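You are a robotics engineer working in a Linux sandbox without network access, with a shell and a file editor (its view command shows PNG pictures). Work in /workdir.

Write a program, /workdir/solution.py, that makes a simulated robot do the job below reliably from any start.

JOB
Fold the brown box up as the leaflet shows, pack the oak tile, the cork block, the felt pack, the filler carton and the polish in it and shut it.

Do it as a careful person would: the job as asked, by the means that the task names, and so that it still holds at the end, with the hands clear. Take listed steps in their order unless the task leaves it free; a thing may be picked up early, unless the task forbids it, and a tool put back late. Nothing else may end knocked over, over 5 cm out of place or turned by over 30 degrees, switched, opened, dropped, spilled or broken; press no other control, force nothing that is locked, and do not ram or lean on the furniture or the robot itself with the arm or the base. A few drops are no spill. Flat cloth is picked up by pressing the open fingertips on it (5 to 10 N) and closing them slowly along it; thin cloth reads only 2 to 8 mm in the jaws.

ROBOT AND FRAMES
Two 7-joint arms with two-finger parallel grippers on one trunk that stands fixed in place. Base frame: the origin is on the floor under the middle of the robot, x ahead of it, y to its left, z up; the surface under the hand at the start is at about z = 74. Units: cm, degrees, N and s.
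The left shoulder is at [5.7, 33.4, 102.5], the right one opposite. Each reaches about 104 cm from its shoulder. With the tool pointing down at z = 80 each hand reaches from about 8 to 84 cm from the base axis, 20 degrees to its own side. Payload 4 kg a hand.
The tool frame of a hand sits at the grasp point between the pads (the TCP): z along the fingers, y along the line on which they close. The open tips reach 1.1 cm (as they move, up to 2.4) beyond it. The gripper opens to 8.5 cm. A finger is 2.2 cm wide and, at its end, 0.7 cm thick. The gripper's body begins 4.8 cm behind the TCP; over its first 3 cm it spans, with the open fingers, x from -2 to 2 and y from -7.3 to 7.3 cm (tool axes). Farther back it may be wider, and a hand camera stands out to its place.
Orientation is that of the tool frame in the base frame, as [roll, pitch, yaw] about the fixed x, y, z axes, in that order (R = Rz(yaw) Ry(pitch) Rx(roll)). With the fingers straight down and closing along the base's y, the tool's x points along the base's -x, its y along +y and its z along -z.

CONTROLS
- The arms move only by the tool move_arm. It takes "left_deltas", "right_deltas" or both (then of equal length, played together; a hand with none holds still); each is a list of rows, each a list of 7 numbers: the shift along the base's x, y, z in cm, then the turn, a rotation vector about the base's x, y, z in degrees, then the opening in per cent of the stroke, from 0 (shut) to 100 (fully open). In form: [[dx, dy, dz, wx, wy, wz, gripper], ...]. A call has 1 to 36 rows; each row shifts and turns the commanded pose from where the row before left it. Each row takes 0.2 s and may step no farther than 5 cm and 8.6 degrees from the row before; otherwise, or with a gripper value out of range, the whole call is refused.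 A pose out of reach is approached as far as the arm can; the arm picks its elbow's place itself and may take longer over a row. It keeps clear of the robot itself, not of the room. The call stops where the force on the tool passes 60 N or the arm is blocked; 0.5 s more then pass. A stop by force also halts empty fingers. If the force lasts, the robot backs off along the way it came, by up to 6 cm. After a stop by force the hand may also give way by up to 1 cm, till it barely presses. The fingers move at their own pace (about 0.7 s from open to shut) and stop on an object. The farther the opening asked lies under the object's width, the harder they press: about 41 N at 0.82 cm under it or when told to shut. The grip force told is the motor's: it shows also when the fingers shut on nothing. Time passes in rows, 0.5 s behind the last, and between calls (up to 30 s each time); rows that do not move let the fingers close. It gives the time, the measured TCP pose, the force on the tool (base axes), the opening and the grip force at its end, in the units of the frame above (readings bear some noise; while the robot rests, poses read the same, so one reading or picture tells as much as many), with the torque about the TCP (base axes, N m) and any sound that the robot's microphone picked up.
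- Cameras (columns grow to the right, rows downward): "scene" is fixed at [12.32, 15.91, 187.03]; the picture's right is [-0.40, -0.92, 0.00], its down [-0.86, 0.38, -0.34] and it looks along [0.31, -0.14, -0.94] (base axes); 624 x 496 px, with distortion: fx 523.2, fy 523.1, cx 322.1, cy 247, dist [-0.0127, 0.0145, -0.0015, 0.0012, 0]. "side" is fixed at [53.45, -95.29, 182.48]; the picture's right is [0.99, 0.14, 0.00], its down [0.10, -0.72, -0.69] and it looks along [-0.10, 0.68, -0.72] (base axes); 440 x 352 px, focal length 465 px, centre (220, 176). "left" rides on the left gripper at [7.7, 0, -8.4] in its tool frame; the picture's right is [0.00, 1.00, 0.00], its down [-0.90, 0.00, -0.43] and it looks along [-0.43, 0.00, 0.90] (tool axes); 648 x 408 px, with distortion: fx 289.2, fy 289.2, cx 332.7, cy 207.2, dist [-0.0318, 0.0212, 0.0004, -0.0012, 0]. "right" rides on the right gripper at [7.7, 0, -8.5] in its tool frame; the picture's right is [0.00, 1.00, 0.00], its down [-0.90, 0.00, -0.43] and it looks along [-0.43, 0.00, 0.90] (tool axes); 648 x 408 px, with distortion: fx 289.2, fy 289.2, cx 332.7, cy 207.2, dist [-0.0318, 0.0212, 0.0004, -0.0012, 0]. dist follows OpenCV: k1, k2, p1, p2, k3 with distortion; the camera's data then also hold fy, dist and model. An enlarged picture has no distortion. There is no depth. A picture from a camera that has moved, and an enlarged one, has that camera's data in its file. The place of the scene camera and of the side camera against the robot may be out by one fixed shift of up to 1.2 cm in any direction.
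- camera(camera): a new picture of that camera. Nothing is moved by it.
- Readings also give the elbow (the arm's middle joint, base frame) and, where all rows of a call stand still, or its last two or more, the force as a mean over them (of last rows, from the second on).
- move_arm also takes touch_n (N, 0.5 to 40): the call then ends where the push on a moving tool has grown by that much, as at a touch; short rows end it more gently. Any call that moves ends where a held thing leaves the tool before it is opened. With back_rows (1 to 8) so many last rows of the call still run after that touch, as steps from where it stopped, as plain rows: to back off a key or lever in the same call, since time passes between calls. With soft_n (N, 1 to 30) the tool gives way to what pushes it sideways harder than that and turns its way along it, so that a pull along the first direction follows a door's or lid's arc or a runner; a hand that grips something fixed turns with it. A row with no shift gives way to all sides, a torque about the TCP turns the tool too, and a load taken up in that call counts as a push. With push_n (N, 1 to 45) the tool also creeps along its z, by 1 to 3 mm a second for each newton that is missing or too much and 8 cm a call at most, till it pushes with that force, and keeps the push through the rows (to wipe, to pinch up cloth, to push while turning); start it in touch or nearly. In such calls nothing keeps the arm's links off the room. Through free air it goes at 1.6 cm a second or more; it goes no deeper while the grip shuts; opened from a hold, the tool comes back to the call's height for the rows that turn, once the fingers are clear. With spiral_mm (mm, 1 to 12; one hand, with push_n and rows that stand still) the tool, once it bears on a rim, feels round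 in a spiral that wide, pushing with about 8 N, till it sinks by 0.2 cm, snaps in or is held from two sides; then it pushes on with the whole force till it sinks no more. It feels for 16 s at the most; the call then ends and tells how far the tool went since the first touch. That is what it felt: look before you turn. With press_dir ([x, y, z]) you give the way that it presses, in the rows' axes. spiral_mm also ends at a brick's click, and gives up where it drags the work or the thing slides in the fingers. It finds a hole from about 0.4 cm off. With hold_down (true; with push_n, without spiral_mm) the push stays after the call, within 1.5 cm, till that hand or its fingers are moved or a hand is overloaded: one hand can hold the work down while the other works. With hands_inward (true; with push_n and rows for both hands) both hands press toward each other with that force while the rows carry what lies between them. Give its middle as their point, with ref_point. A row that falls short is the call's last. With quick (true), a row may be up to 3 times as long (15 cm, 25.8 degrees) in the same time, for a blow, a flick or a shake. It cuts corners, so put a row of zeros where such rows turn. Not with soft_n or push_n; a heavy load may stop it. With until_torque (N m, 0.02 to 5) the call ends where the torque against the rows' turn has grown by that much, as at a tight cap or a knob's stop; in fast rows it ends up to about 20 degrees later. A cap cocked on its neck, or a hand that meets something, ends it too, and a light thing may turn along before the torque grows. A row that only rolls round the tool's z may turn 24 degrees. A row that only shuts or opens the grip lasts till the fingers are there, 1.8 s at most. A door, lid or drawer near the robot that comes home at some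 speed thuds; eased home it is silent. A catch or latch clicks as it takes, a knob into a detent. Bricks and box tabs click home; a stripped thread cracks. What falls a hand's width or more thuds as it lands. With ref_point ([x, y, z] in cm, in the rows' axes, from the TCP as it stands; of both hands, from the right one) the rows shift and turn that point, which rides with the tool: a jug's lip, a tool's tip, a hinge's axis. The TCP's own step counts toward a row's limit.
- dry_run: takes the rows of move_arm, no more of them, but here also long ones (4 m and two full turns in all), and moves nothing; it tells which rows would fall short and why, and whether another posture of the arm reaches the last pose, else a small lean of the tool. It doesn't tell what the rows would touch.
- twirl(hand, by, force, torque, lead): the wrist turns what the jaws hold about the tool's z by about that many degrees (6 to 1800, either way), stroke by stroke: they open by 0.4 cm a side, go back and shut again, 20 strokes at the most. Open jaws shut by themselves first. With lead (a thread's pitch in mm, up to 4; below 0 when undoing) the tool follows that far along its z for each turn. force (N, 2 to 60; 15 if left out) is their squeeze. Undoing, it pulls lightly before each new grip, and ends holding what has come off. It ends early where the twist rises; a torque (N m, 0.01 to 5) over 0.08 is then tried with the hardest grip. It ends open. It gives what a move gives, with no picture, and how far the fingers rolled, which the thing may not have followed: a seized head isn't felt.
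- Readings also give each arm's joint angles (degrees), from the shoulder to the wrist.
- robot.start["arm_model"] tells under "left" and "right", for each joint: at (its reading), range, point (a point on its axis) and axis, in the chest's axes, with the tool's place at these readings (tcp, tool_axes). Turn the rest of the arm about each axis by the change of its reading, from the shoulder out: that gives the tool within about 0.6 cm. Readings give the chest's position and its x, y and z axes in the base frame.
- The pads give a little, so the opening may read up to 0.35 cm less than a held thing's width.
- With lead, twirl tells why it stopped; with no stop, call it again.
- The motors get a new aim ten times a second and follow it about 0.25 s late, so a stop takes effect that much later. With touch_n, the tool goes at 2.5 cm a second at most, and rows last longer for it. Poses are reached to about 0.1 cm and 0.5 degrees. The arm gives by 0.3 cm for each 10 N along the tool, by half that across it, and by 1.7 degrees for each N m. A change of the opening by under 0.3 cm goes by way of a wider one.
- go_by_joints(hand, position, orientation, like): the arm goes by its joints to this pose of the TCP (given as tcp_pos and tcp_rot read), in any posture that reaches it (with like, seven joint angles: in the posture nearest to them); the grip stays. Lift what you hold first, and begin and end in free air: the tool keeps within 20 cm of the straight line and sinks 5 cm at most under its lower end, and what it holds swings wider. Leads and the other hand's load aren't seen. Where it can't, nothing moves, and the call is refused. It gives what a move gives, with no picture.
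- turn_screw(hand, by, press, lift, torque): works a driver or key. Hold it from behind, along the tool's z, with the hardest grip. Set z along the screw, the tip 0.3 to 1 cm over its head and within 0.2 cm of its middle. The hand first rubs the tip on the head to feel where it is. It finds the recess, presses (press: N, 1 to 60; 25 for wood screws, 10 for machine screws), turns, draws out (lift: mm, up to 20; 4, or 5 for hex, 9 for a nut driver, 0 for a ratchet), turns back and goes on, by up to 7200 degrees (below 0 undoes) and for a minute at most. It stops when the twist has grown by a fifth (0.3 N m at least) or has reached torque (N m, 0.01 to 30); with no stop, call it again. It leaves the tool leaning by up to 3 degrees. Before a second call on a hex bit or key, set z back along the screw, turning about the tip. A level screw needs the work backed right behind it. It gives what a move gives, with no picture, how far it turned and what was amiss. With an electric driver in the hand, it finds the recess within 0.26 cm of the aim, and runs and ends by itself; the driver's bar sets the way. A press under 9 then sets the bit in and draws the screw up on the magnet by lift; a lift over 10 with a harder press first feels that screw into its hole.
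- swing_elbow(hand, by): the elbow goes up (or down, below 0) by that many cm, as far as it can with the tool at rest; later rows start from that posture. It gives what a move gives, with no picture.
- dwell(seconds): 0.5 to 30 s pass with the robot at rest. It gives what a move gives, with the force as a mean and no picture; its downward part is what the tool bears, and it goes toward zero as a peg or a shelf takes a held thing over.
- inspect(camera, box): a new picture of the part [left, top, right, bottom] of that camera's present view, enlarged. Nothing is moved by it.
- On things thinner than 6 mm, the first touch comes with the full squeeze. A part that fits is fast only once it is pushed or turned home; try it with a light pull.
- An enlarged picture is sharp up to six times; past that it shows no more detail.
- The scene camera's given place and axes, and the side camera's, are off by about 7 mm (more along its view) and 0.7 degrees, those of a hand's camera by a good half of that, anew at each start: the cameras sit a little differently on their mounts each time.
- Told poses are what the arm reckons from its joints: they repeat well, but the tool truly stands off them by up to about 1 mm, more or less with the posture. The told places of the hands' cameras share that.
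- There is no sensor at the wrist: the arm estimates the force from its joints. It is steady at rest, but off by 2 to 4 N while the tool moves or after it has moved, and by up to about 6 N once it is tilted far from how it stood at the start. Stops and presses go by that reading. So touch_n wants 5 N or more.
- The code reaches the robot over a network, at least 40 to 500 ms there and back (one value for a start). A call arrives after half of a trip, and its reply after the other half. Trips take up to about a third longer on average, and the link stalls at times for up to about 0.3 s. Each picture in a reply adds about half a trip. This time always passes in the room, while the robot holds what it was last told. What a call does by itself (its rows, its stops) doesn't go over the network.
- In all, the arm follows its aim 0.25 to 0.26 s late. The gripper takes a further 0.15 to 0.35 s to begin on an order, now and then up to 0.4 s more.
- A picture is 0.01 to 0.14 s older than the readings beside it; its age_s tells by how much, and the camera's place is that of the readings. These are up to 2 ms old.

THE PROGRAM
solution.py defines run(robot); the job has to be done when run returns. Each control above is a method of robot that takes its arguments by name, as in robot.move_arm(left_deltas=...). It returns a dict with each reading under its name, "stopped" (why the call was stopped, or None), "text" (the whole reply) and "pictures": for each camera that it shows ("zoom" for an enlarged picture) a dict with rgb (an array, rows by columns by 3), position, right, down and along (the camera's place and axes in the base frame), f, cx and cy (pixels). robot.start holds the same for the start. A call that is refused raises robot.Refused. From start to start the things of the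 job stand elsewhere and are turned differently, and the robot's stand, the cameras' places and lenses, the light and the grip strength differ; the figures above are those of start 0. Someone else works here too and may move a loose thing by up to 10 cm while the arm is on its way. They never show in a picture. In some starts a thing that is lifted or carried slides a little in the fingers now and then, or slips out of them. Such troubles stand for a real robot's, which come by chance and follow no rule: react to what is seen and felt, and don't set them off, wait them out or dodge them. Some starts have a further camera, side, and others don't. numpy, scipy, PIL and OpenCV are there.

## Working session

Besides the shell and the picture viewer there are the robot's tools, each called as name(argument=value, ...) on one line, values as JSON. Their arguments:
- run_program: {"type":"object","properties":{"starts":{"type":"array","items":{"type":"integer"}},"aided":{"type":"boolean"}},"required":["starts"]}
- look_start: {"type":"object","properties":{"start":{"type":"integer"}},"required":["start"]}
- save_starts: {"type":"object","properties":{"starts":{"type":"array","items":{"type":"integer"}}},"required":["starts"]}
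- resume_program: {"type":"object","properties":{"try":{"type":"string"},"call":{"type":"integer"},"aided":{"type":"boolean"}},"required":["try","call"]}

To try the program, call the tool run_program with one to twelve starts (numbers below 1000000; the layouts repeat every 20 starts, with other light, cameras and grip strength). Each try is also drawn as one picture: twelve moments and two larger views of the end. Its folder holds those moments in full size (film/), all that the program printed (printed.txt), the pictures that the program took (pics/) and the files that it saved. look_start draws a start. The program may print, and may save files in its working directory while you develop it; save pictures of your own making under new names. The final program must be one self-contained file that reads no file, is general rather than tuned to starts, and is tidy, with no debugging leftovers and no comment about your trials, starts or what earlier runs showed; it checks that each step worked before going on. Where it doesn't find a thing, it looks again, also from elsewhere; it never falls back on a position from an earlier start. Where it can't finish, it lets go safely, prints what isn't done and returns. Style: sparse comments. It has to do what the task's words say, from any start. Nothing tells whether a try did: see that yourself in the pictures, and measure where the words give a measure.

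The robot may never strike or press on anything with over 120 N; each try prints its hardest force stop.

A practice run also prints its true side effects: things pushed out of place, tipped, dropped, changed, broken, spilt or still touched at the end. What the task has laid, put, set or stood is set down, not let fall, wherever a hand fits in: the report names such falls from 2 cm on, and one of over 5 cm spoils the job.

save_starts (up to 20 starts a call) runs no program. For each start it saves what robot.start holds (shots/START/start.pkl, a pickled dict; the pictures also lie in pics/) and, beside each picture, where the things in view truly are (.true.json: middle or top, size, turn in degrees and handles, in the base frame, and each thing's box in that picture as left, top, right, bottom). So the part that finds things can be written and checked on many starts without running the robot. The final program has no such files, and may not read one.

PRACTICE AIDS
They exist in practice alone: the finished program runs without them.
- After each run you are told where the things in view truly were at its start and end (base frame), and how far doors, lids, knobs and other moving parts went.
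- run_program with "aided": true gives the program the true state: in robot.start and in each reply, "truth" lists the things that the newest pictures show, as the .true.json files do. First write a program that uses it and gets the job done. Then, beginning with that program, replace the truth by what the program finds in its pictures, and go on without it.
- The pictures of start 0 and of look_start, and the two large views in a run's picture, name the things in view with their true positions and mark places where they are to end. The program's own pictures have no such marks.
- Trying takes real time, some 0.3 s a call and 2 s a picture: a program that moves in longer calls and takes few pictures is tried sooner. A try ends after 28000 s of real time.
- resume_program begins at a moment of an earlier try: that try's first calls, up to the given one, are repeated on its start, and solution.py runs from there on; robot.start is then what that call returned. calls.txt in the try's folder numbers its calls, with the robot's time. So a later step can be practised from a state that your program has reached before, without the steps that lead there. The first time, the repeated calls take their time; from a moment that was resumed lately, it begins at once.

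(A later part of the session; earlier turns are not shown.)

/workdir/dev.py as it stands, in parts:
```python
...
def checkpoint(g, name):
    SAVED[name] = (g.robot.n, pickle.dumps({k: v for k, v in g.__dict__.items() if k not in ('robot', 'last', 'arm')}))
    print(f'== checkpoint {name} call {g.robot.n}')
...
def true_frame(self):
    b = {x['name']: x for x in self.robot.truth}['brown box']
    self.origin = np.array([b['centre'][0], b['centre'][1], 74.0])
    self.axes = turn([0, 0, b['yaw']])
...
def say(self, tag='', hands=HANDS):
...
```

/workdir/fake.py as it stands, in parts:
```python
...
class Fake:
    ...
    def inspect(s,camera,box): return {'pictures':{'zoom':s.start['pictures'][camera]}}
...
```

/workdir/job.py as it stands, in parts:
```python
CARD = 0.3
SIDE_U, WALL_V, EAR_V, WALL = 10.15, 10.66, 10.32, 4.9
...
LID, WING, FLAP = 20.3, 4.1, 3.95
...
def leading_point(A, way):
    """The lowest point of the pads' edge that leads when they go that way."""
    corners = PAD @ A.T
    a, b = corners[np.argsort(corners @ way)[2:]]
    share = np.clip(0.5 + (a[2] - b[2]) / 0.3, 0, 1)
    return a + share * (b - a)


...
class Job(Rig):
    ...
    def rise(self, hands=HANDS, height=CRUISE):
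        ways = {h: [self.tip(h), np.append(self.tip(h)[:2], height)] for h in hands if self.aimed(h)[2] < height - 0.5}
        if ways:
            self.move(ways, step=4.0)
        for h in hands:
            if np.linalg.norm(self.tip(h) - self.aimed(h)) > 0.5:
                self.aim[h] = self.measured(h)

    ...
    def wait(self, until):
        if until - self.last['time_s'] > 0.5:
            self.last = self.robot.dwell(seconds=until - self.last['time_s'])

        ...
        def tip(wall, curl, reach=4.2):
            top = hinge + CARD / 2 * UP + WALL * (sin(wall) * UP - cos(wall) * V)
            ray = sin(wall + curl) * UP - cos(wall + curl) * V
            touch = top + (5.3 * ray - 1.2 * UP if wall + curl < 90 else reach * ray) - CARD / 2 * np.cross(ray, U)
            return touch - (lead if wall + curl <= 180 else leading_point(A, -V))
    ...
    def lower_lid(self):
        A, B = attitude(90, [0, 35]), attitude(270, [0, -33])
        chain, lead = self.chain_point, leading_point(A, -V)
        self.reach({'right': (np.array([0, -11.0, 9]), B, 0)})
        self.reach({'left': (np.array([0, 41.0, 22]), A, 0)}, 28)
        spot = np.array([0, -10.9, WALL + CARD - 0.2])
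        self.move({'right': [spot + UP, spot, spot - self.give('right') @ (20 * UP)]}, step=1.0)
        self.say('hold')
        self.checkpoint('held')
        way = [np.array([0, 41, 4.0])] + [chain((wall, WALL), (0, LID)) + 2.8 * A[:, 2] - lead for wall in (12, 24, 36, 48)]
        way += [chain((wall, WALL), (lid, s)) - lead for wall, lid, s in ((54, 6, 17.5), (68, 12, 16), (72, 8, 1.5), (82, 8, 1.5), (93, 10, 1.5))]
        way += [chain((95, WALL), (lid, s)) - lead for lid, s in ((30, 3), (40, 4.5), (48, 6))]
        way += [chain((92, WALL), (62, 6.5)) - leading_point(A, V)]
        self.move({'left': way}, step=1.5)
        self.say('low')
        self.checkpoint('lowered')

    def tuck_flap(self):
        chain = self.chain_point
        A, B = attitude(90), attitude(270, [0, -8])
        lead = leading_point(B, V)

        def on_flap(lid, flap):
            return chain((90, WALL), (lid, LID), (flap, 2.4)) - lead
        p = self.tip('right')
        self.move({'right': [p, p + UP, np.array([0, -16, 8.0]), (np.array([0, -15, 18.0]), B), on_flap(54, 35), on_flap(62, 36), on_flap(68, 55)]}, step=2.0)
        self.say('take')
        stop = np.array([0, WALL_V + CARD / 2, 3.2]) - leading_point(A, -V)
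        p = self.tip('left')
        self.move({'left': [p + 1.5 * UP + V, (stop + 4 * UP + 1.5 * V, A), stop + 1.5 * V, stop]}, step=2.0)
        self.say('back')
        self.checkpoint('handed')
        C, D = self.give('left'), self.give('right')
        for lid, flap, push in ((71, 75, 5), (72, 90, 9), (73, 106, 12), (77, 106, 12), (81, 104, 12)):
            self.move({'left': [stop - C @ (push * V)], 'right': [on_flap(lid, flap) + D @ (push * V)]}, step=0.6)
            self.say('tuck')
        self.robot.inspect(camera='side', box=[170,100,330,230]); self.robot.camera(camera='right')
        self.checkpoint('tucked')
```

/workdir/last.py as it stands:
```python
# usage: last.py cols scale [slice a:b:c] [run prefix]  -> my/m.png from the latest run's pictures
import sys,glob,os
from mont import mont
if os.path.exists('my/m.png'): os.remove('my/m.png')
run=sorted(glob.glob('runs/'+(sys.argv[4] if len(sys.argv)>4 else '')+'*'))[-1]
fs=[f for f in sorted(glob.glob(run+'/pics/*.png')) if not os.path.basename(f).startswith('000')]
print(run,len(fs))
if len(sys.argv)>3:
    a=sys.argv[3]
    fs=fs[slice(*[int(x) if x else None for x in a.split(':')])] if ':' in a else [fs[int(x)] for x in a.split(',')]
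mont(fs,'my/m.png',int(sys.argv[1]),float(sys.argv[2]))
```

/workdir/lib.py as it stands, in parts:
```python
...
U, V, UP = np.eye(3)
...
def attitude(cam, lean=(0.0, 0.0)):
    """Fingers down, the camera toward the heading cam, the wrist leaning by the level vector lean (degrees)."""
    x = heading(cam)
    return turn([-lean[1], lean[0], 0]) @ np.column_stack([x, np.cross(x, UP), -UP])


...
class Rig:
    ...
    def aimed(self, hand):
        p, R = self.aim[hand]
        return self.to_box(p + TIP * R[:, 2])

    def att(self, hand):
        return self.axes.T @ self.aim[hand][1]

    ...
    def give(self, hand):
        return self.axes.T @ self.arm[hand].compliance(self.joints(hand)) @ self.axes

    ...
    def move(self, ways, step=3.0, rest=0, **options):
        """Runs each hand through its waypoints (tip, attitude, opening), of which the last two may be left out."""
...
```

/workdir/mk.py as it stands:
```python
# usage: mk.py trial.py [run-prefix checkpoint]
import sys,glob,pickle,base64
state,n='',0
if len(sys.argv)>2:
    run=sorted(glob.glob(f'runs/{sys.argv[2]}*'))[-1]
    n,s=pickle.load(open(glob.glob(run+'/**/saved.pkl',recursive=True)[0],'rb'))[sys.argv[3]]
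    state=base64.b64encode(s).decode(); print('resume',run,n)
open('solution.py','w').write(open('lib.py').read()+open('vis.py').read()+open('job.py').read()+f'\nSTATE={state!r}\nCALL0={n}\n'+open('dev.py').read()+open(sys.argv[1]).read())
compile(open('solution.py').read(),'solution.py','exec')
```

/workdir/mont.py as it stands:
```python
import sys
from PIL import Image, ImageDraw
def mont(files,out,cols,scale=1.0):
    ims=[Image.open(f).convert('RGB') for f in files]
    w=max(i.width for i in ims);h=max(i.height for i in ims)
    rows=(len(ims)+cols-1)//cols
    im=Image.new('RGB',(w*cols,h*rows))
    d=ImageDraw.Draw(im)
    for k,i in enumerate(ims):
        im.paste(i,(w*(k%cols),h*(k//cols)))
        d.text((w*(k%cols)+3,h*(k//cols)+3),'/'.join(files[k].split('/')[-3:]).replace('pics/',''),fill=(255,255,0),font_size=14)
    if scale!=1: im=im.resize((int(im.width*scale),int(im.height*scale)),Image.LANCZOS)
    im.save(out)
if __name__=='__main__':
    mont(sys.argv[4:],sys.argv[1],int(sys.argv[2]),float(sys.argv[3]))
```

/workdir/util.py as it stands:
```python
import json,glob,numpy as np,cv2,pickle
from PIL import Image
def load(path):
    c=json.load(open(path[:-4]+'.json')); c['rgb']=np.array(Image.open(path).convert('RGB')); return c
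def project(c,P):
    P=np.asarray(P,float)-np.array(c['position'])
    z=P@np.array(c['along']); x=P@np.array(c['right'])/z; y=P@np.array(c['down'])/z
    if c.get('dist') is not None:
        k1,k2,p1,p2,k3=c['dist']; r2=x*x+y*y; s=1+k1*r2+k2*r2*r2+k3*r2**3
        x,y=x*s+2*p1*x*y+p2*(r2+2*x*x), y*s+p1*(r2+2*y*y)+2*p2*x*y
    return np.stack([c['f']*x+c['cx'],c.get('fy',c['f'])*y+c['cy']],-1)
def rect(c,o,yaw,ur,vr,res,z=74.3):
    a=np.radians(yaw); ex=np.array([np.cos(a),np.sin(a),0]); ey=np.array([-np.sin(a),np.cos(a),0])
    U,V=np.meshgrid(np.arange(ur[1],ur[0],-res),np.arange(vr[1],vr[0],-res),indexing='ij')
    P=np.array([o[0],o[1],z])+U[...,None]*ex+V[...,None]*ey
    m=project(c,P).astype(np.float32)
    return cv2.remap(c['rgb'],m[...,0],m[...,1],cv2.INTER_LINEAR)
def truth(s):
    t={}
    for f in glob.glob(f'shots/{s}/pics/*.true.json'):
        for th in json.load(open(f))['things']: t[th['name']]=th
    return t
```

resume_program(try="031_start6", call=162, aided=true)

```text
start 6: the program ran to its end; ended at 394 s after 43 calls; force stops 0; side effects: kit box back is still touched; kit box lid is still touched; picture: runs/032_start6/film.png
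truly, at the start (base frame, cm): brown box middle [56.0, 3.6, 74.1], turned -7.0 degrees; oak tile middle [70.5, 50.8, 74.9], turned 162.0 degrees; brown box inside top [56.0, 3.8, 74.3], turned -7.0 degrees; cork block middle [50.4, 53.1, 74.9], turned 1.0 degrees; felt pack middle [41.2, -23.9, 74.9], turned -175.0 degrees; filler carton middle [61.7, -33.3, 74.8], turned -79.0 degrees; polish middle [43.1, -35.5, 74.9], turned -130.0 degrees; brown box left lid wing middle [47.8, 31.0, 74.1], turned to 0.0 degrees (shut 90.0, open 0.0); brown box lid middle [59.3, 29.2, 74.1], turned to 0.0 degrees (shut 90.0, open 0.0); brown box left back ear middle [45.2, 18.2, 74.1], turned to 0.0 degrees (shut 90.0, open 0.0); brown box left front ear middle [41.8, -7.9, 74.1], turned to -0.0 degrees (shut 90.0, open 0.0); brown box back wall middle [57.7, 16.7, 74.1], turned to -0.0 degrees (shut 90.0, open 0.0); brown box inner wall middle [53.7, -14.9, 74.1], turned to 0.0 degrees (shut 90.0, open 0.0); brown box lid flap middle [60.8, 41.2, 74.1], turned to 0.0 degrees (shut 90.0, open 0.0); brown box wall top middle [54.0, -12.1, 74.1], turned to 0.0 degrees (shut 90.0, open 0.0); brown box front wall middle [54.4, -9.4, 74.1], turned to -0.0 degrees (shut 90.0, open 0.0)
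truly, at the end (base frame, cm): brown box middle [55.7, 2.2, 74.1], turned -8.0 degrees; oak tile middle [70.5, 50.8, 74.9], turned 162.0 degrees; cork block middle [50.4, 53.1, 74.9], turned 1.0 degrees; felt pack middle [41.2, -23.9, 74.9], turned -175.0 degrees; filler carton middle [61.7, -33.3, 74.8], turned -79.0 degrees; polish middle [43.1, -35.5, 74.9], turned -130.0 degrees; brown box back wall middle [57.2, 12.8, 76.6], turned to 90.5 degrees (shut 90.0, open 0.0); brown box wall top middle [54.3, -8.0, 79.0], turned to 92.8 degrees (shut 90.0, open 0.0); brown box lid flap middle [54.1, -9.2, 79.0], turned to 22.3 degrees (shut 90.0, open 0.0); brown box front wall middle [54.3, -8.4, 76.6], turned to 89.4 degrees (shut 90.0, open 0.0); brown box right back ear middle [64.4, 11.4, 76.6], turned to 91.7 degrees (shut 90.0, open 0.0); brown box left back ear middle [49.8, 13.3, 76.6], turned to 93.0 degrees (shut 90.0, open 0.0); brown box lid middle [55.8, 2.7, 79.4], turned to 87.7 degrees (shut 90.0, open 0.0); brown box left lid wing middle [46.2, 3.6, 77.4], turned to 92.6 degrees (shut 90.0, open 0.0); brown box right lid wing middle [65.2, 1.0, 77.4], turned to 95.4 degrees (shut 90.0, open 0.0); brown box left side middle [45.7, 3.6, 76.6], turned to 90.2 degrees (shut 90.0, open 0.0)
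truly, parts that move: brown box left lid wing turns from 90 (shut) to 0 (open) degrees: 0 at the start, 0 to 92.7 on the way, 92.6 at the end; brown box lid turns from 90 (shut) to 0 (open) degrees: 0 at the start, -1.6 to 87.7 on the way, 87.7 at the end; brown box left back ear turns from 90 (shut) to 0 (open) degrees: 0 at the start, 0 to 112.5 on the way, 93 at the end; brown box left front ear turns from 90 (shut) to 0 (open) degrees: -0 at the start, -0 to -0 on the way, -0 at the end; brown box back wall turns from 90 (shut) to 0 (open) degrees: -0 at the start, -0.2 to 91.4 on the way, 90.5 at the end; brown box inner wall turns from 90 (shut) to 0 (open) degrees: 0 at the start, 0 to 86.4 on the way, 86.4 at the end; brown box lid flap turns from 90 (shut) to 0 (open) degrees: 0 at the start, 0 to 89.1 on the way, 22.3 at the end; brown box wall top turns from 90 (shut) to 0 (open) degrees: 0 at the start, 0 to 93.4 on the way, 92.8 at the end
bw=72 l=4
 s8 #185 t=369 l:[-0.01,12.45,5.8] e[-0.0,0.1,-0.1] F[1,3,2] box[-0.1,-0.0],0.0 bw=82 l=2
 s9 #186 t=370 l:[0.01,11.37,5.87] e[0.0,0.3,-0.0] F[-1,8,2] box[-0.1,-0.0],0.0 bw=91 l=6
 s10 #187 t=371 l:[0.14,10.49,7.02] e[0.1,1.0,0.1] F[-1,15,4] box[0.0,-0.1],0.0 TILT3 bw=91 l=18
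 s11 #188 t=372 l:[0.02,8.13,7.69] e[0.0,0.1,0.0] F[0,5,2] box[0.0,-0.2],0.0 l=44 bw=91 lf=34
 s12 #189 t=373 l:[-0.01,6.46,8.18] e[-0.0,0.0,0.1] F[0,5,2] box[0.0,-0.2],0.0 l=52 bw=91 lf=34
 s13 #190 t=374 l:[-0.06,3.78,8.69] e[-0.1,-0.0,0.0] F[-1,3,3] box[0.0,-0.2],0.0 l=63 lf=34 bw=91
low #190 t=374 l:[-0.06,3.78,8.69] e[-0.1,-0.0,0.0] F[-1,3,3] r:[0.0,-11.22,4.8] e[0.3,-0.0,1.1] F[-2,-3,20] box[0.0,-0.2],0.0 l=63 lf=34 bw=91
== checkpoint lowered call 190
 s0 #191 t=375 r:[-0.04,-11.1,4.84] e[-0.0,-0.1,0.0] F[-2,0,1] box[0.0,0.0],0.0 l=63 lf=34 bw=91
 s1 #192 t=376 r:[-0.02,-11.12,5.83] e[0.0,-0.1,0.0] F[-1,1,-2] box[0.0,0.0],0.0 l=63 lf=34 bw=91
 s2 #193 t=377 r:[0.03,-16.05,8.06] e[0.0,-0.0,0.1] F[0,1,0] box[0.0,0.0],0.0 l=63 lf=34 bw=91
 s3 #194 t=380 r:[0.04,-15.0,18.02] e[0.0,-0.0,0.0] F[0,0,1] box[0.0,0.0],0.0 l=63 lf=34 bw=91
 s4 #195 t=381 r:[-0.02,-9.2,16.98] e[-0.0,0.0,-0.0] F[0,-1,0] box[0.0,0.0],0.0 l=63 lf=34 bw=91
 s5 #196 t=382 r:[-0.02,-10.76,14.19] e[-0.0,-0.0,-0.0] F[0,0,0] box[0.0,0.0],0.0 lf=34 l=63 bw=91
 s6 #197 t=383 r:[0.03,-11.32,11.22] e[0.0,0.0,-0.1] F[1,1,1] box[-0.0,0.3],0.0 lf=34 l=70 bw=91
take #197 t=383 l:[-0.04,4.02,8.6] e[-0.0,0.0,-0.1] F[-1,0,1] r:[0.03,-11.32,11.22] e[0.0,0.0,-0.1] F[1,1,1] box[-0.0,0.3],0.0 lf=34 l=70 bw=91
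back #198 t=387 l:[0.02,11.85,3.15] e[0.0,-0.1,-0.0] F[1,3,0] r:[0.05,-11.34,11.3] e[0.1,0.0,-0.0] F[0,0,1] box[-0.0,0.1],0.0 lf=34 bw=91 l=70
== checkpoint handed call 198
tuck #199 t=388 l:[-0.04,11.33,3.26] e[-0.0,-0.1,0.0] F[1,3,1] r:[-0.08,-10.66,9.63] e[0.0,0.0,-0.0] F[0,0,0] box[-0.0,-0.4],0.0 lf=34 bw=91 l=76
tuck #200 t=390 l:[-0.04,11.08,3.24] e[0.0,0.0,-0.0] F[0,0,2] r:[-0.13,-9.9,9.13] e[0.0,0.0,0.1] F[0,1,0] box[-0.1,-0.9],0.0 bw=90 lf=34 l=78
tuck #201 t=392 l:[-0.1,10.81,3.27] e[-0.0,0.0,-0.0] F[1,1,1] r:[-0.19,-9.07,8.57] e[-0.0,0.0,-0.0] F[1,1,1] box[-0.1,-1.0],0.0 bw=90 lf=34 l=80
tuck #202 t=393 l:[-0.11,10.8,3.27] e[-0.0,-0.0,-0.0] F[0,2,1] r:[-0.25,-9.32,7.18] e[-0.1,-0.0,-0.0] F[-1,3,3] box[-0.1,-1.0],0.0 bw=90 lf=34 l=84
tuck #203 t=394 l:[-0.11,10.81,3.27] e[-0.0,0.0,-0.0] F[0,1,1] r:[-0.16,-9.45,5.97] e[0.0,0.0,0.1] F[0,1,5] box[-0.1,-1.0],0.0 bw=90 lf=23 l=88
== checkpoint tucked call 205
```

```bash
cd /workdir
python3 - <<'E'
import pickle,numpy as np
L=pickle.load(open('runs/031_start6/log.pkl','rb'))
for r in L[:14]:
    B=r['B']; print(r['tag'],r['n'],np.round(np.array(r['left_torque'])@B,2),np.round(np.array(r['left_wrist_force'])@B,1))
E
grep -c . runs/032_start6/printed.txt; cut -c1-150 runs/032_start6/printed.txt | sed -n 1,22p
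```

```text
pinch 0.29 149 [-0.24 -0.21  0.12] [ 1.8 -2.1  0.8]
 s0 150 [-0.17 -0.35  0.18] [ 0.2 -8.6  1.8]
 s1 151 [-0.55 -0.03  0.24] [ 1.9 -6.8 -2.3]
 s2 152 [-0.25  0.75  0.04] [ 3.1 -7.2 -3.5]
 s3 153 [-0.3  -0.04  0.23] [ 1.4 -5.6 -4.5]
 s4 154 [-0.4   0.34  0.18] [ 3.5 -3.5 -5.1]
 s5 155 [-0.42  0.02  0.13] [ 0.1 -3.7 -7.7]
 s6 156 [-0.32  0.19  0.19] [ 1.9 -1.4 -6.2]
 s7 157 [-0.18  0.24  0.21] [  2.7  -2.7 -10.3]
 s8 158 [-0.18  0.3   0.2 ] [  1.6   0.2 -14. ]
 s9 159 [-0.11  0.33  0.34] [  2.4   1.3 -12.9]
 s10 160 [-0.23  0.34  0.44] [  2.2   6.3 -12.5]
up 160 [-0.23  0.34  0.44] [  2.2   6.3 -12.5]
rel 162 [-0.05  0.32  0.16] [2.  1.  0.9]
43
elbow right -14.65
 s0 #167 t=338 l:[-5.01,20.48,28.88] e[-0.0,0.0,0.0] F[1,-1,1] box[-0.1,-0.0],0.0 lf=34 l=-2
 s1 #168 t=340 l:[-5.02,20.48,28.9] e[-0.0,0.0,0.0] F[2,0,0] box[-0.1,-0.0],0.0 lf=34 l=-2
 s2 #169 t=341 l:[-5.03,20.38,28.83] e[-0.0,-0.1,-0.0] F[2,1,1] box[-0.1,-0.0],0.0 lf=34 l=-2
 s3 #170 t=342 l:[-3.3,27.43,28.63] e[0.0,0.1,0.1] F[1,0,1] box[-0.1,-0.0],0.0 lf=34 l=-2
 s4 #171 t=344 l:[-1.59,34.08,28.3] e[0.1,-0.1,0.0] F[0,3,1] box[-0.1,-0.0],0.0 lf=34 l=-2
 s5 #172 t=345 l:[0.02,40.9,27.99] e[0.0,-0.1,-0.0] F[0,0,1] box[-0.1,-0.0],0.0 lf=34 bw=31 l=-2
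 s6 #173 t=347 l:[0.06,40.96,22.09] e[0.1,-0.0,0.1] F[-1,1,3] box[-0.1,-0.0],0.0 lf=34 l=-2
elbow left -11.96
hold #176 t=353 l:[0.02,40.96,22.07] e[0.0,-0.0,0.1] F[-1,2,2] r:[-0.03,-11.03,4.88] e[0.3,0.1,1.1] F[-1,0,22] box[-0.1,-0.0],0.0 lf=34 l=-2 bw=31
== checkpoint held call 176
 s0 #177 t=356 l:[-0.05,40.95,4.05] e[-0.1,-0.1,0.1] F[0,1,2] box[-0.1,-0.0],0.0 lf=34 l=-2
 s1 #178 t=358 l:[-0.05,34.63,2.3] e[-0.1,-0.0,-0.0] F[0,2,1] box[-0.1,-0.0],0.0 lf=34 l=-2 bw=31
 s2 #179 t=360 l:[-0.07,33.01,7.34] e[-0.1,-0.0,-0.0] F[1,0,0] box[-0.1,-0.0],0.0 lf=34 l=-2 bw=31
 s3 #180 t=361 l:[-0.05,30.34,11.85] e[-0.1,-0.1,-0.1] F[0,0,1] box[-0.1,-0.0],0.0 lf=34 bw=37
 s4 #181 t=363 l:[-0.03,26.84,15.8] e[-0.0,-0.1,-0.0] F[-1,1,1] box[-0.1,-0.0],0.0 lf=34 bw=48
 s5 #182 t=364 l:[-0.02,23.33,18.52] e[-0.0,0.0,-0.0] F[-1,1,1] box[-0.1,-0.0],0.0 lf=34 bw=57
 s6 #183 t=366 l:[-0.05,16.21,19.78] e[-0.1,-0.1,-0.0] F[-1,2,1] box[-0.1,-0.0],0.0 lf=34 l=4 bw=74
 s7 #184 t=369 l:[0.01,13.41,5.51] e[0.0,-0.1,-0.1] F[-1,3,2] box[-0.1,-0.0],0.0 bw=72 l=4
 s8 #185 t=369 l:[-0.01,12.45,5.8] e[-0.0,0.1,-0.1] F[1,3,2] box[-0.1,-0.0],0.0 bw=82 l=2
 s9 #186 t=370 l:[0.01,11.37,5.87] e[0.0,0.3,-0.0] F[-1,8,2] box[-0.1,-0.0],0.0 bw=91 l=6
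 s10 #187 t=371 l:[0.14,10.49,7.02] e[0.1,1.0,0.1] F[-1,15,4] box[0.0,-0.1],0.0 TILT3 bw=91 l=18
```

```bash
cd /workdir && python3 - <<'E'
s=open('job.py').read()
i=s.index("        self.checkpoint('held')")
s=s[:i]+'''        self.checkpoint('held')

    def lower_lid2(self):
        A = attitude(90, [0, 35])
        chain, lead, heel = self.chain_point, leading_point(A, -V), leading_point(A, V)
        way = [np.array([0, 41, 4.0])] + [chain((wall, WALL), (0, LID)) + 2.8 * A[:, 2] - lead for wall in (12, 24, 36, 48)]
        stages = (54, 6, 17.5), (72, 4, 16), (84, 6, 9), (92, 12, 7.5), (92, 25, 6.2), (92, 40, 5.2), (93, 55, 5.2)
        way += [chain((wall, WALL), (lid, s)) - lead for wall, lid, s in stages]
        self.move({'left': way}, step=2.0)
        self.say('low')
        B, p = attitude(270), self.tip('right')
        self.move({'right': [p, p + UP, np.array([0, -17, 7.0]), (np.array([0, -17.5, 5.8]), B)]})
        self.move({'left': [chain((92, WALL), (lid, 3.0)) - heel - self.give('left') @ (9 * UP) for lid in (62, 72)]}, step=0.5)
        self.say('lower')
        self.checkpoint('lowered')

    def tuck_flap(self):
        chain = self.chain_point
        C, D = self.give('left'), self.give('right')
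        rest, spot = self.aimed('left'), np.array([0, -10.2, WALL + CARD])
        self.move({'right': [np.array([0, -14.8, 5.8])]})
        for share in (0.33, 0.66, 1):
            self.move({'left': [rest - C @ (share * 7 * V)], 'right': [spot + 0.6 * UP - (1 - share) * 4.6 * V + D @ (share * 7 * V)]}, step=0.6)
            self.say('bend')
        self.move({'right': [spot + D @ (4 * V - 22 * UP)]}, step=0.6)
        self.say('hold')
        self.robot.inspect(camera='side', box=[170,100,330,230])
        self.checkpoint('bent')
        A = self.att('left')
        heel, p = leading_point(A, V), self.tip('left')
        self.move({'left': [p, p + 2 * UP, chain((90, WALL), (58, 14)) - heel]})
        self.say('off')
        for lid in (70, 74, 78, 82, 84):
            self.move({'left': [chain((92, WALL), (lid - 2, 14)) - heel - C @ (6 * UP)]}, step=0.8)
            self.say('press')
        self.checkpoint('tucked')
        p = self.tip('right')
        self.move({'right': [p, p + 0.5 * UP - 0.6 * V, p + UP - 3 * V]}, step=1.0)
        self.say('leave')
        self.move({'left': [chain((92, WALL), (89, 14.3)) - heel - C @ (4 * UP)]}, step=0.8, rest=30)
        self.say('shut')
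        self.rise(['left'])
        self.say('rel', [])
        self.wait(self.last['time_s'] + 10)
        self.say('later', [])
        self.robot.inspect(camera='side', box=[170,100,330,230])
'''
open('job.py','w').write(s)
E
cat > e2.py <<'E'
def trial(g,robot):
    g.true_frame(); HIDE[:]=['front','inner','top','side','ear','wing']
    g.lower_lid2(); g.tuck_flap()
E
python3 mk.py e2.py 032 held
```

```text
resume runs/032_start6 176
```

resume_program(try="032_start6", call=176, aided=true)

```text
start 6: the program ran to its end; ended at 401 s after 21 calls; force stops 0; side effects: none; picture: runs/033_start6/film.png
truly, at the start (base frame, cm): brown box middle [56.0, 3.6, 74.1], turned -7.0 degrees; oak tile middle [70.5, 50.8, 74.9], turned 162.0 degrees; brown box inside top [56.0, 3.8, 74.3], turned -7.0 degrees; cork block middle [50.4, 53.1, 74.9], turned 1.0 degrees; felt pack middle [41.2, -23.9, 74.9], turned -175.0 degrees; filler carton middle [61.7, -33.3, 74.8], turned -79.0 degrees; polish middle [43.1, -35.5, 74.9], turned -130.0 degrees; brown box left lid wing middle [47.8, 31.0, 74.1], turned to 0.0 degrees (shut 90.0, open 0.0); brown box lid middle [59.3, 29.2, 74.1], turned to 0.0 degrees (shut 90.0, open 0.0); brown box left back ear middle [45.2, 18.2, 74.1], turned to 0.0 degrees (shut 90.0, open 0.0); brown box left front ear middle [41.8, -7.9, 74.1], turned to -0.0 degrees (shut 90.0, open 0.0); brown box back wall middle [57.7, 16.7, 74.1], turned to -0.0 degrees (shut 90.0, open 0.0); brown box inner wall middle [53.7, -14.9, 74.1], turned to 0.0 degrees (shut 90.0, open 0.0); brown box lid flap middle [60.8, 41.2, 74.1], turned to 0.0 degrees (shut 90.0, open 0.0); brown box wall top middle [54.0, -12.1, 74.1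], turned to 0.0 degrees (shut 90.0, open 0.0); brown box front wall middle [54.4, -9.4, 74.1], turned to -0.0 degrees (shut 90.0, open 0.0)
truly, at the end (base frame, cm): brown box middle [55.8, 3.3, 74.1], turned -8.0 degrees; oak tile middle [70.5, 50.8, 74.9], turned 162.0 degrees; brown box inside top [55.8, 3.5, 74.3], turned -8.0 degrees; cork block middle [50.4, 53.1, 74.9], turned 1.0 degrees; felt pack middle [41.2, -23.9, 74.9], turned -175.0 degrees; filler carton middle [61.7, -33.3, 74.8], turned -79.0 degrees; polish middle [43.1, -35.5, 74.9], turned -130.0 degrees; brown box wall top middle [54.4, -6.9, 79.0], turned to 93.4 degrees (shut 90.0, open 0.0); brown box front wall middle [54.3, -7.2, 76.6], turned to 89.4 degrees (shut 90.0, open 0.0); brown box inner wall middle [54.4, -6.5, 76.6], turned to 85.8 degrees (shut 90.0, open 0.0); brown box lid middle [55.9, 4.0, 78.7], turned to 94.3 degrees (shut 90.0, open 0.0); brown box lid flap middle [54.5, -6.1, 76.4], turned to 85.4 degrees (shut 90.0, open 0.0); brown box left lid wing middle [46.3, 5.1, 76.8], turned to 92.0 degrees (shut 90.0, open 0.0); brown box right side middle [65.8, 2.0, 76.6], turned to 90.5 degrees (shut 90.0, open 0.0); brown box left side middle [45.8, 4.7, 76.6], turned to 90.5 degrees (shut 90.0, open 0.0); brown box back wall middle [57.3, 14.0, 76.6], turned to 87.6 degrees (shut 90.0, open 0.0)
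truly, parts that move: brown box left lid wing turns from 90 (shut) to 0 (open) degrees: 0 at the start, 0 to 92.7 on the way, 92 at the end; brown box lid turns from 90 (shut) to 0 (open) degrees: 0 at the start, -1.6 to 94.3 on the way, 94.3 at the end; brown box left back ear turns from 90 (shut) to 0 (open) degrees: 0 at the start, 0 to 93.1 on the way, 89.6 at the end; brown box left front ear turns from 90 (shut) to 0 (open) degrees: -0 at the start, -0 to -0 on the way, -0 at the end; brown box back wall turns from 90 (shut) to 0 (open) degrees: -0 at the start, -0 to 90.6 on the way, 87.6 at the end; brown box inner wall turns from 90 (shut) to 0 (open) degrees: 0 at the start, 0 to 85.9 on the way, 85.8 at the end; brown box lid flap turns from 90 (shut) to 0 (open) degrees: 0 at the start, 0 to 100.8 on the way, 85.4 at the end; brown box wall top turns from 90 (shut) to 0 (open) degrees: 0 at the start, 0 to 93.5 on the way, 93.4 at the end
low #178 t=362 l:[0.04,6.97,7.42] e[0.0,-0.0,0.1] F[0,4,6] r:[0.06,-11.11,4.78] e[0.3,0.1,1.0] F[-1,-1,20] box[0.0,0.0],0.0 l=59 bw=91 lf=34
lower #180 t=366 l:[-0.1,6.59,6.29] e[0.1,-0.2,0.2] F[1,1,7] r:[-0.01,-17.58,5.82] e[-0.0,-0.1,0.0] F[-2,-1,0] box[0.0,-0.1],0.0 bw=91 lf=34 l=81
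== checkpoint lowered call 180
bend #182 t=368 l:[-0.1,6.7,6.42] e[0.1,0.1,0.3] F[-2,3,7] r:[-0.0,-13.3,5.79] e[0.0,-0.2,-0.0] F[1,-4,1] box[0.0,-0.1],0.0 lf=60 bw=90 l=79
bend #183 t=369 l:[-0.11,6.65,6.55] e[0.1,0.2,0.4] F[-2,5,10] r:[-0.0,-11.72,5.82] e[0.0,-0.3,-0.0] F[0,-3,1] box[0.0,-0.1],0.0 lf=86 bw=91 l=76
bend #184 t=370 l:[-0.05,6.84,6.6] e[0.2,0.6,0.5] F[-2,12,12] r:[-0.02,-10.39,5.84] e[0.0,-0.8,-0.0] F[0,-10,1] box[0.0,-0.1],0.0 lf=101 bw=87 l=78
hold #185 t=372 l:[-0.02,6.63,6.55] e[0.3,0.4,0.4] F[0,9,9] r:[-0.0,-10.51,5.14] e[0.5,-0.4,1.3] F[0,-7,21] box[0.0,-0.1],0.0 lf=99 bw=86 l=81
== checkpoint bent call 186
off #187 t=374 l:[0.08,-1.98,13.31] e[0.1,0.1,0.1] F[-2,2,1] r:[-0.0,-10.48,5.14] e[0.5,-0.3,1.3] F[-1,-7,21] box[0.0,-0.1],0.0 lf=99 l=81 bw=86
press #188 t=376 l:[-0.11,-3.49,10.33] e[0.0,-0.0,0.1] F[0,2,2] r:[-0.01,-10.48,5.14] e[0.5,-0.3,1.3] F[-1,-7,21] box[0.0,-0.1],0.0 lf=99 l=81 bw=86
press #189 t=377 l:[-0.07,-3.75,9.38] e[0.0,0.0,0.1] F[1,1,2] r:[0.0,-10.47,5.14] e[0.5,-0.3,1.3] F[-1,-8,21] box[0.0,-0.1],0.0 lf=99 l=81 bw=86
press #190 t=378 l:[-0.06,-3.99,8.54] e[0.1,0.0,0.2] F[0,3,7] r:[0.01,-10.4,5.11] e[0.5,-0.2,1.3] F[0,-7,20] box[0.0,-0.1],0.0 lf=101 l=82 bw=86
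press #191 t=379 l:[-0.04,-4.05,8.05] e[0.1,0.2,0.7] F[-3,4,13] r:[-0.01,-10.46,5.12] e[0.5,-0.3,1.3] F[-1,-7,20] box[0.0,-0.1],0.0 lf=99 l=84 bw=87
press #192 t=379 l:[-0.04,-4.08,7.92] e[0.1,0.2,1.0] F[-5,6,18] r:[-0.01,-10.47,5.12] e[0.5,-0.3,1.3] F[-1,-7,20] box[0.0,-0.1],0.0 lf=99 l=85 bw=87
== checkpoint tucked call 192
leave #193 t=381 l:[-0.07,-4.26,7.03] e[0.0,0.0,0.1] F[-1,1,1] r:[0.03,-13.52,6.19] e[0.0,-0.1,0.1] F[0,1,-1] box[0.0,0.0],0.0 l=89 lf=90 bw=87
shut #194 t=388 l:[-0.0,-4.67,5.44] e[0.1,0.0,0.1] F[-1,1,2] r:[0.04,-13.52,6.16] e[0.1,-0.0,0.0] F[-1,1,0] box[0.0,-0.1],0.0 l=94 lf=85 bw=88
rel #195 t=390 box[0.0,-0.1],0.0 lf=85 l=94 bw=88
later #196 t=400 box[0.0,-0.1],0.0 l=94 lf=85 bw=88
```

```bash
cd /workdir
cp job.py my/job_033.py; python3 last.py 2 0.8 -2:
```

```text
runs/033_start6 2
```

View /workdir/my/m.png

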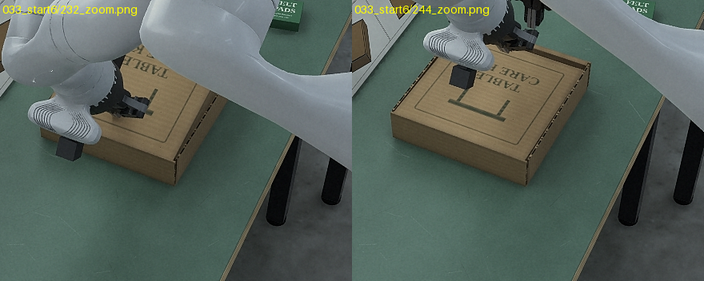

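```bash
cd /workdir && python3 mont.py my/m.png 5 0.62 $(for i in $(seq 0 19); do echo shots/$i/pics/000_scene.png; done) && python3 - <<'E'
from util import *
for s in range(20):
    t=truth(s); st=pickle.load(open(f'shots/{s}/start.pkl','rb'))
    b=t['brown box']; 
    if s==0: print(t.keys()); print(b); print({k:(v if k!='rgb' else v.shape) for k,v in st['pictures']['left'].items()})
    print(s,b['centre'],b['yaw'],list(st['pictures']),np.round(st['left_tcp_pos']),np.round(st['right_tcp_pos']),np.round(st['chest position'],1))
E
cat runs/033_start6/pics/244_zoom.json
```

```text
dict_keys(['brown box', 'oak tile', 'brown box inside', 'cork block', 'felt pack', 'filler carton', 'polish', 'brown box lid', 'brown box left lid wing', 'brown box lid flap', 'brown box back wall', 'brown box right lid wing', 'brown box left back ear', 'brown box inner wall', 'brown box right back ear', 'brown box wall top'])
{'name': 'brown box', 'centre': [49.1, 3.0, 74.1], 'size': [20.3, 21.3, 0.3], 'yaw': -19.0, 'tilt': 0, 'foot_top_z': [74.0, 74.3], 'box': [-8, -8, 179, 202]}
{'position': array([ 46.52,  31.44, 107.47]), 'right': array([-0.0021,  1.    ,  0.001 ]), 'down': array([0.9026, 0.0015, 0.4305]), 'along': array([ 0.4305,  0.0018, -0.9026]), 'f': 289.2, 'cx': 332.7, 'cy': 207.2, 'fy': 289.2, 'dist': array([-0.0318,  0.0212,  0.0004, -0.0012,  0.    ]), 'model': 'radial', 'age_s': 0.041, 'rgb': (408, 648, 3)}
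0 [49.1, 3.0, 74.1] -19.0 ['scene', 'right', 'left', 'side'] [54. 31. 99.] [ 41. -20. 107.] [ -0.    0.  102.5]
1 [55.3, -22.0, 74.1] -7.0 ['scene', 'right', 'left', 'side'] [54.  9. 98.] [ 47. -44. 103.] [  0.    0.  102.5]
2 [47.2, -24.2, 74.1] -13.0 ['scene', 'right', 'left', 'side'] [ 38.  -1. 108.] [ 39. -46.  97.] [ -0.   -0.  102.5]
3 [47.6, -5.7, 74.1] -17.0 ['scene', 'right', 'left', 'side'] [ 44.  13. 107.] [ 47. -28. 102.] [  0.    0.  102.5]
4 [55.8, -6.0, 74.1] -26.0 ['scene', 'right', 'left', 'side'] [54. 10. 99.] [ 53. -33.  98.] [  0.   -0.  102.5]
5 [40.1, -16.7, 74.1] -19.0 ['scene', 'right', 'left', 'side'] [ 54.   2. 107.] [ 49. -46. 103.] [ -0.   -0.  102.5]
6 [56.0, 3.6, 74.1] -7.0 ['scene', 'right', 'left', 'side'] [ 51.  30. 106.] [ 43. -16. 108.] [ -0.    0.  102.5]
7 [42.2, 1.1, 74.1] 11.0 ['scene', 'right', 'left', 'side'] [ 50.  21. 105.] [ 53. -24.  98.] [ -0.   -0.  102.5]
8 [48.7, -6.7, 74.1] -21.0 ['scene', 'right', 'left', 'side'] [ 52.  17. 100.] [ 55. -36. 100.] [ -0.    0.  102.5]
9 [50.8, -6.3, 74.1] -15.0 ['scene', 'right', 'left', 'side'] [ 50.  22. 102.] [ 54. -22.  98.] [ -0.   -0.  102.5]
10 [62.4, -5.6, 74.1] -16.0 ['scene', 'right', 'left', 'side'] [ 52.  17. 103.] [ 48. -25. 103.] [  0.   -0.  102.5]
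11 [47.3, -21.2, 74.1] -8.0 ['scene', 'right', 'left', 'side'] [ 37.  -5. 107.] [ 45. -58. 108.] [  0.   -0.  102.5]
12 [58.3, -2.5, 74.1] 11.0 ['scene', 'right', 'left', 'side'] [56. 29. 98.] [ 42. -18. 107.] [  0.   -0.  102.5]
13 [56.8, -22.0, 74.1] -23.0 ['scene', 'right', 'left', 'side'] [ 37.   4. 104.] [ 49. -40. 101.] [ -0.    0.  102.5]
14 [48.5, -9.9, 74.1] 16.0 ['scene', 'right', 'left', 'side'] [ 45.   9. 104.] [ 52. -29.  99.] [ -0.   -0.  102.5]
15 [60.5, 4.5, 74.1] -15.0 ['scene', 'right', 'left', 'side'] [ 53.  26. 101.] [ 49. -24. 100.] [  0.    0.  102.5]
16 [53.4, -2.4, 74.1] -5.0 ['scene', 'right', 'left', 'side'] [ 42.  18. 107.] [ 50. -21. 103.] [ -0.   -0.  102.5]
17 [51.1, -6.7, 74.1] 9.0 ['scene', 'right', 'left', 'side'] [ 45.   9. 103.] [ 45. -30. 108.] [  0.    0.  102.5]
18 [50.8, -4.1, 74.1] -24.0 ['scene', 'right', 'left', 'side'] [ 51.  20. 101.] [ 42. -19. 107.] [  0.   -0.  102.5]
19 [44.4, -8.1, 74.1] -8.0 ['scene', 'right', 'left', 'side'] [54.  9. 98.] [ 43. -33. 108.] [  0.   -0.  102.5]
{"position": [24.69, 104.72, 178.81], "right": [-0.9443, -0.329, 0.0], "down": [-0.2423, 0.6953, -0.6767], "along": [0.2227, -0.639, -0.7363], "f": 1309.3, "cx": 138.8, "cy": 205.8, "age_s": 0.078}
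```

View /workdir/my/m.png

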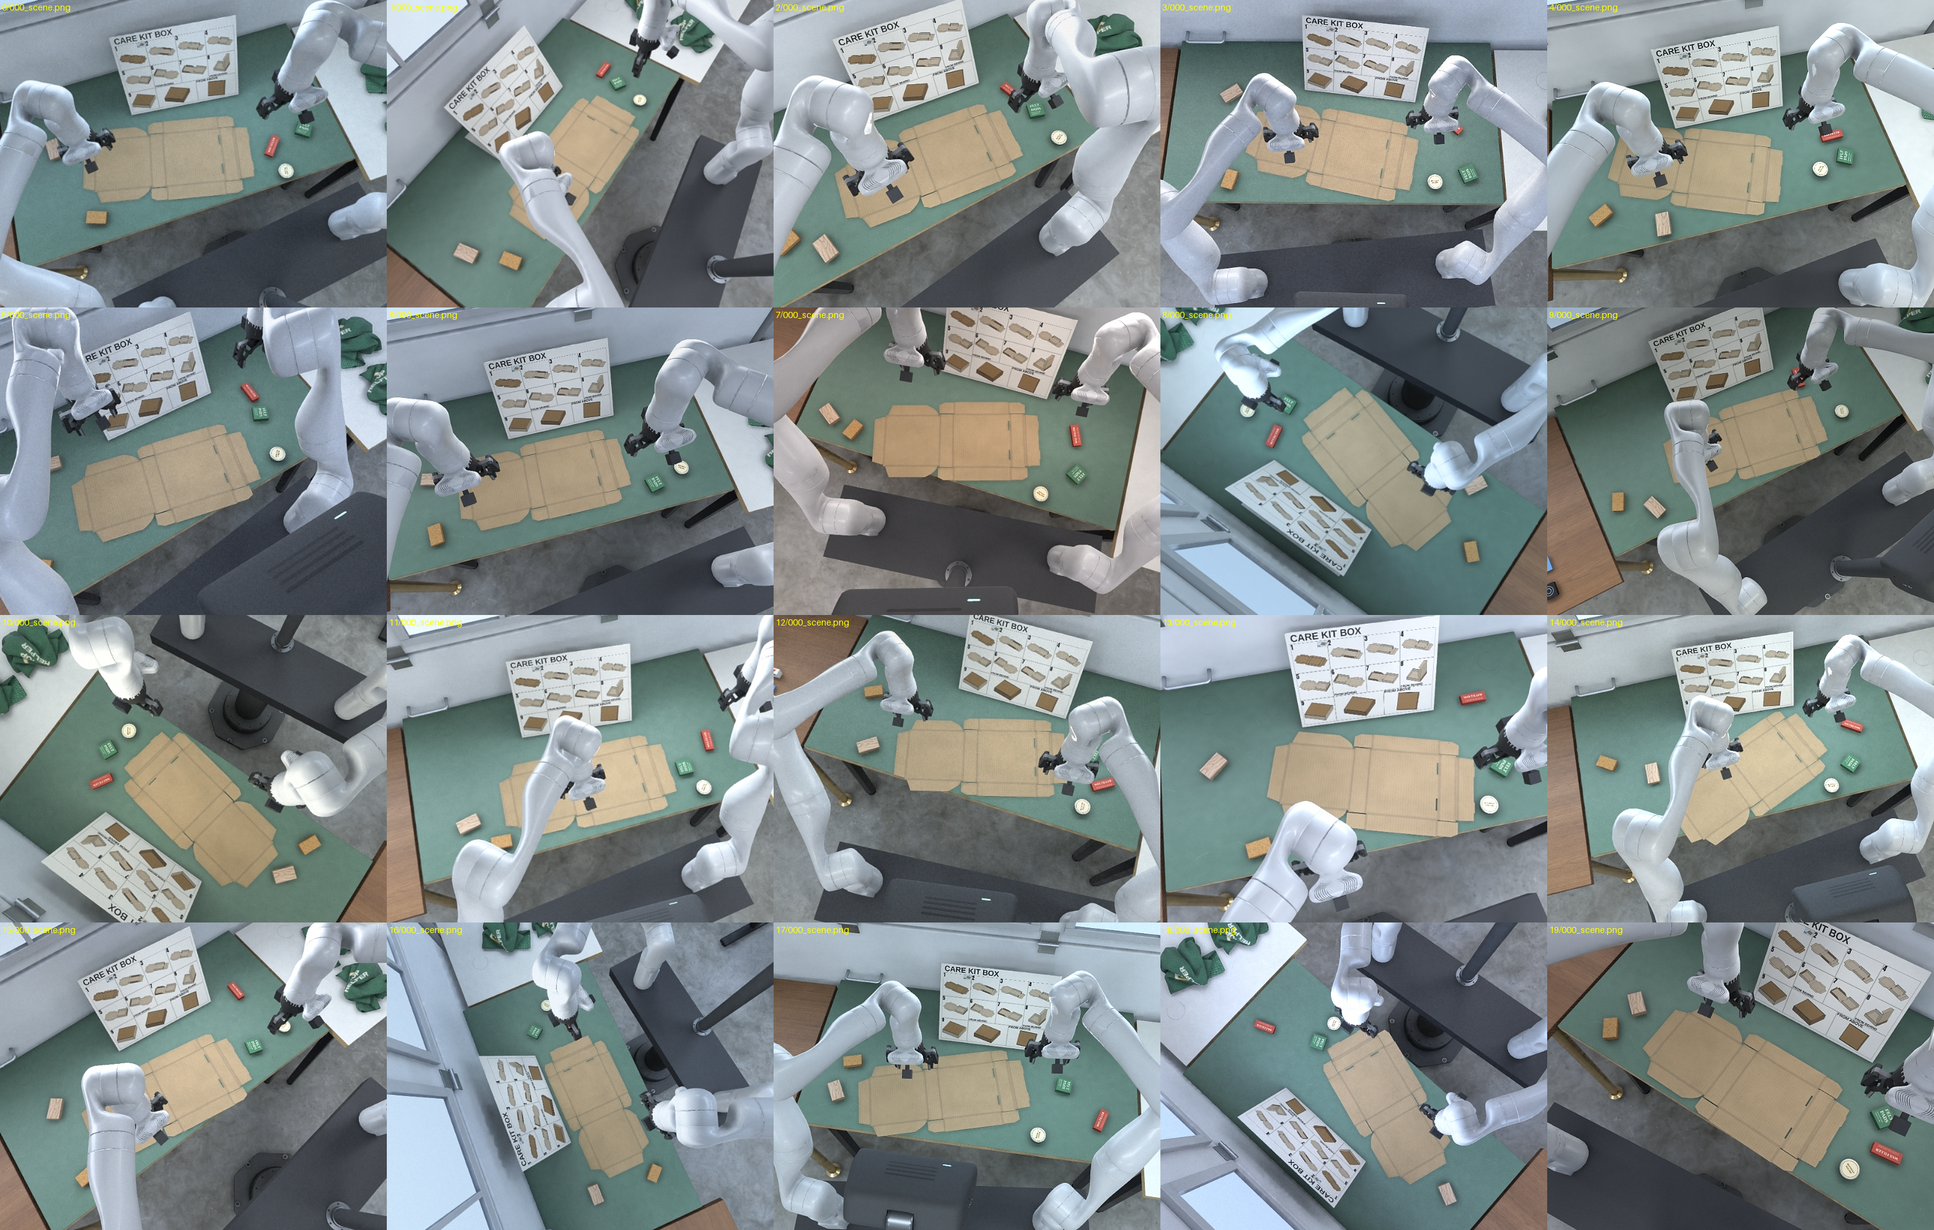

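```bash
cd /workdir && python3 mont.py my/m.png 4 0.62 $(for i in 0 7 8 13 16 19; do echo shots/$i/pics/000_left.png shots/$i/pics/000_right.png; done)
```

```text
(no output)
```

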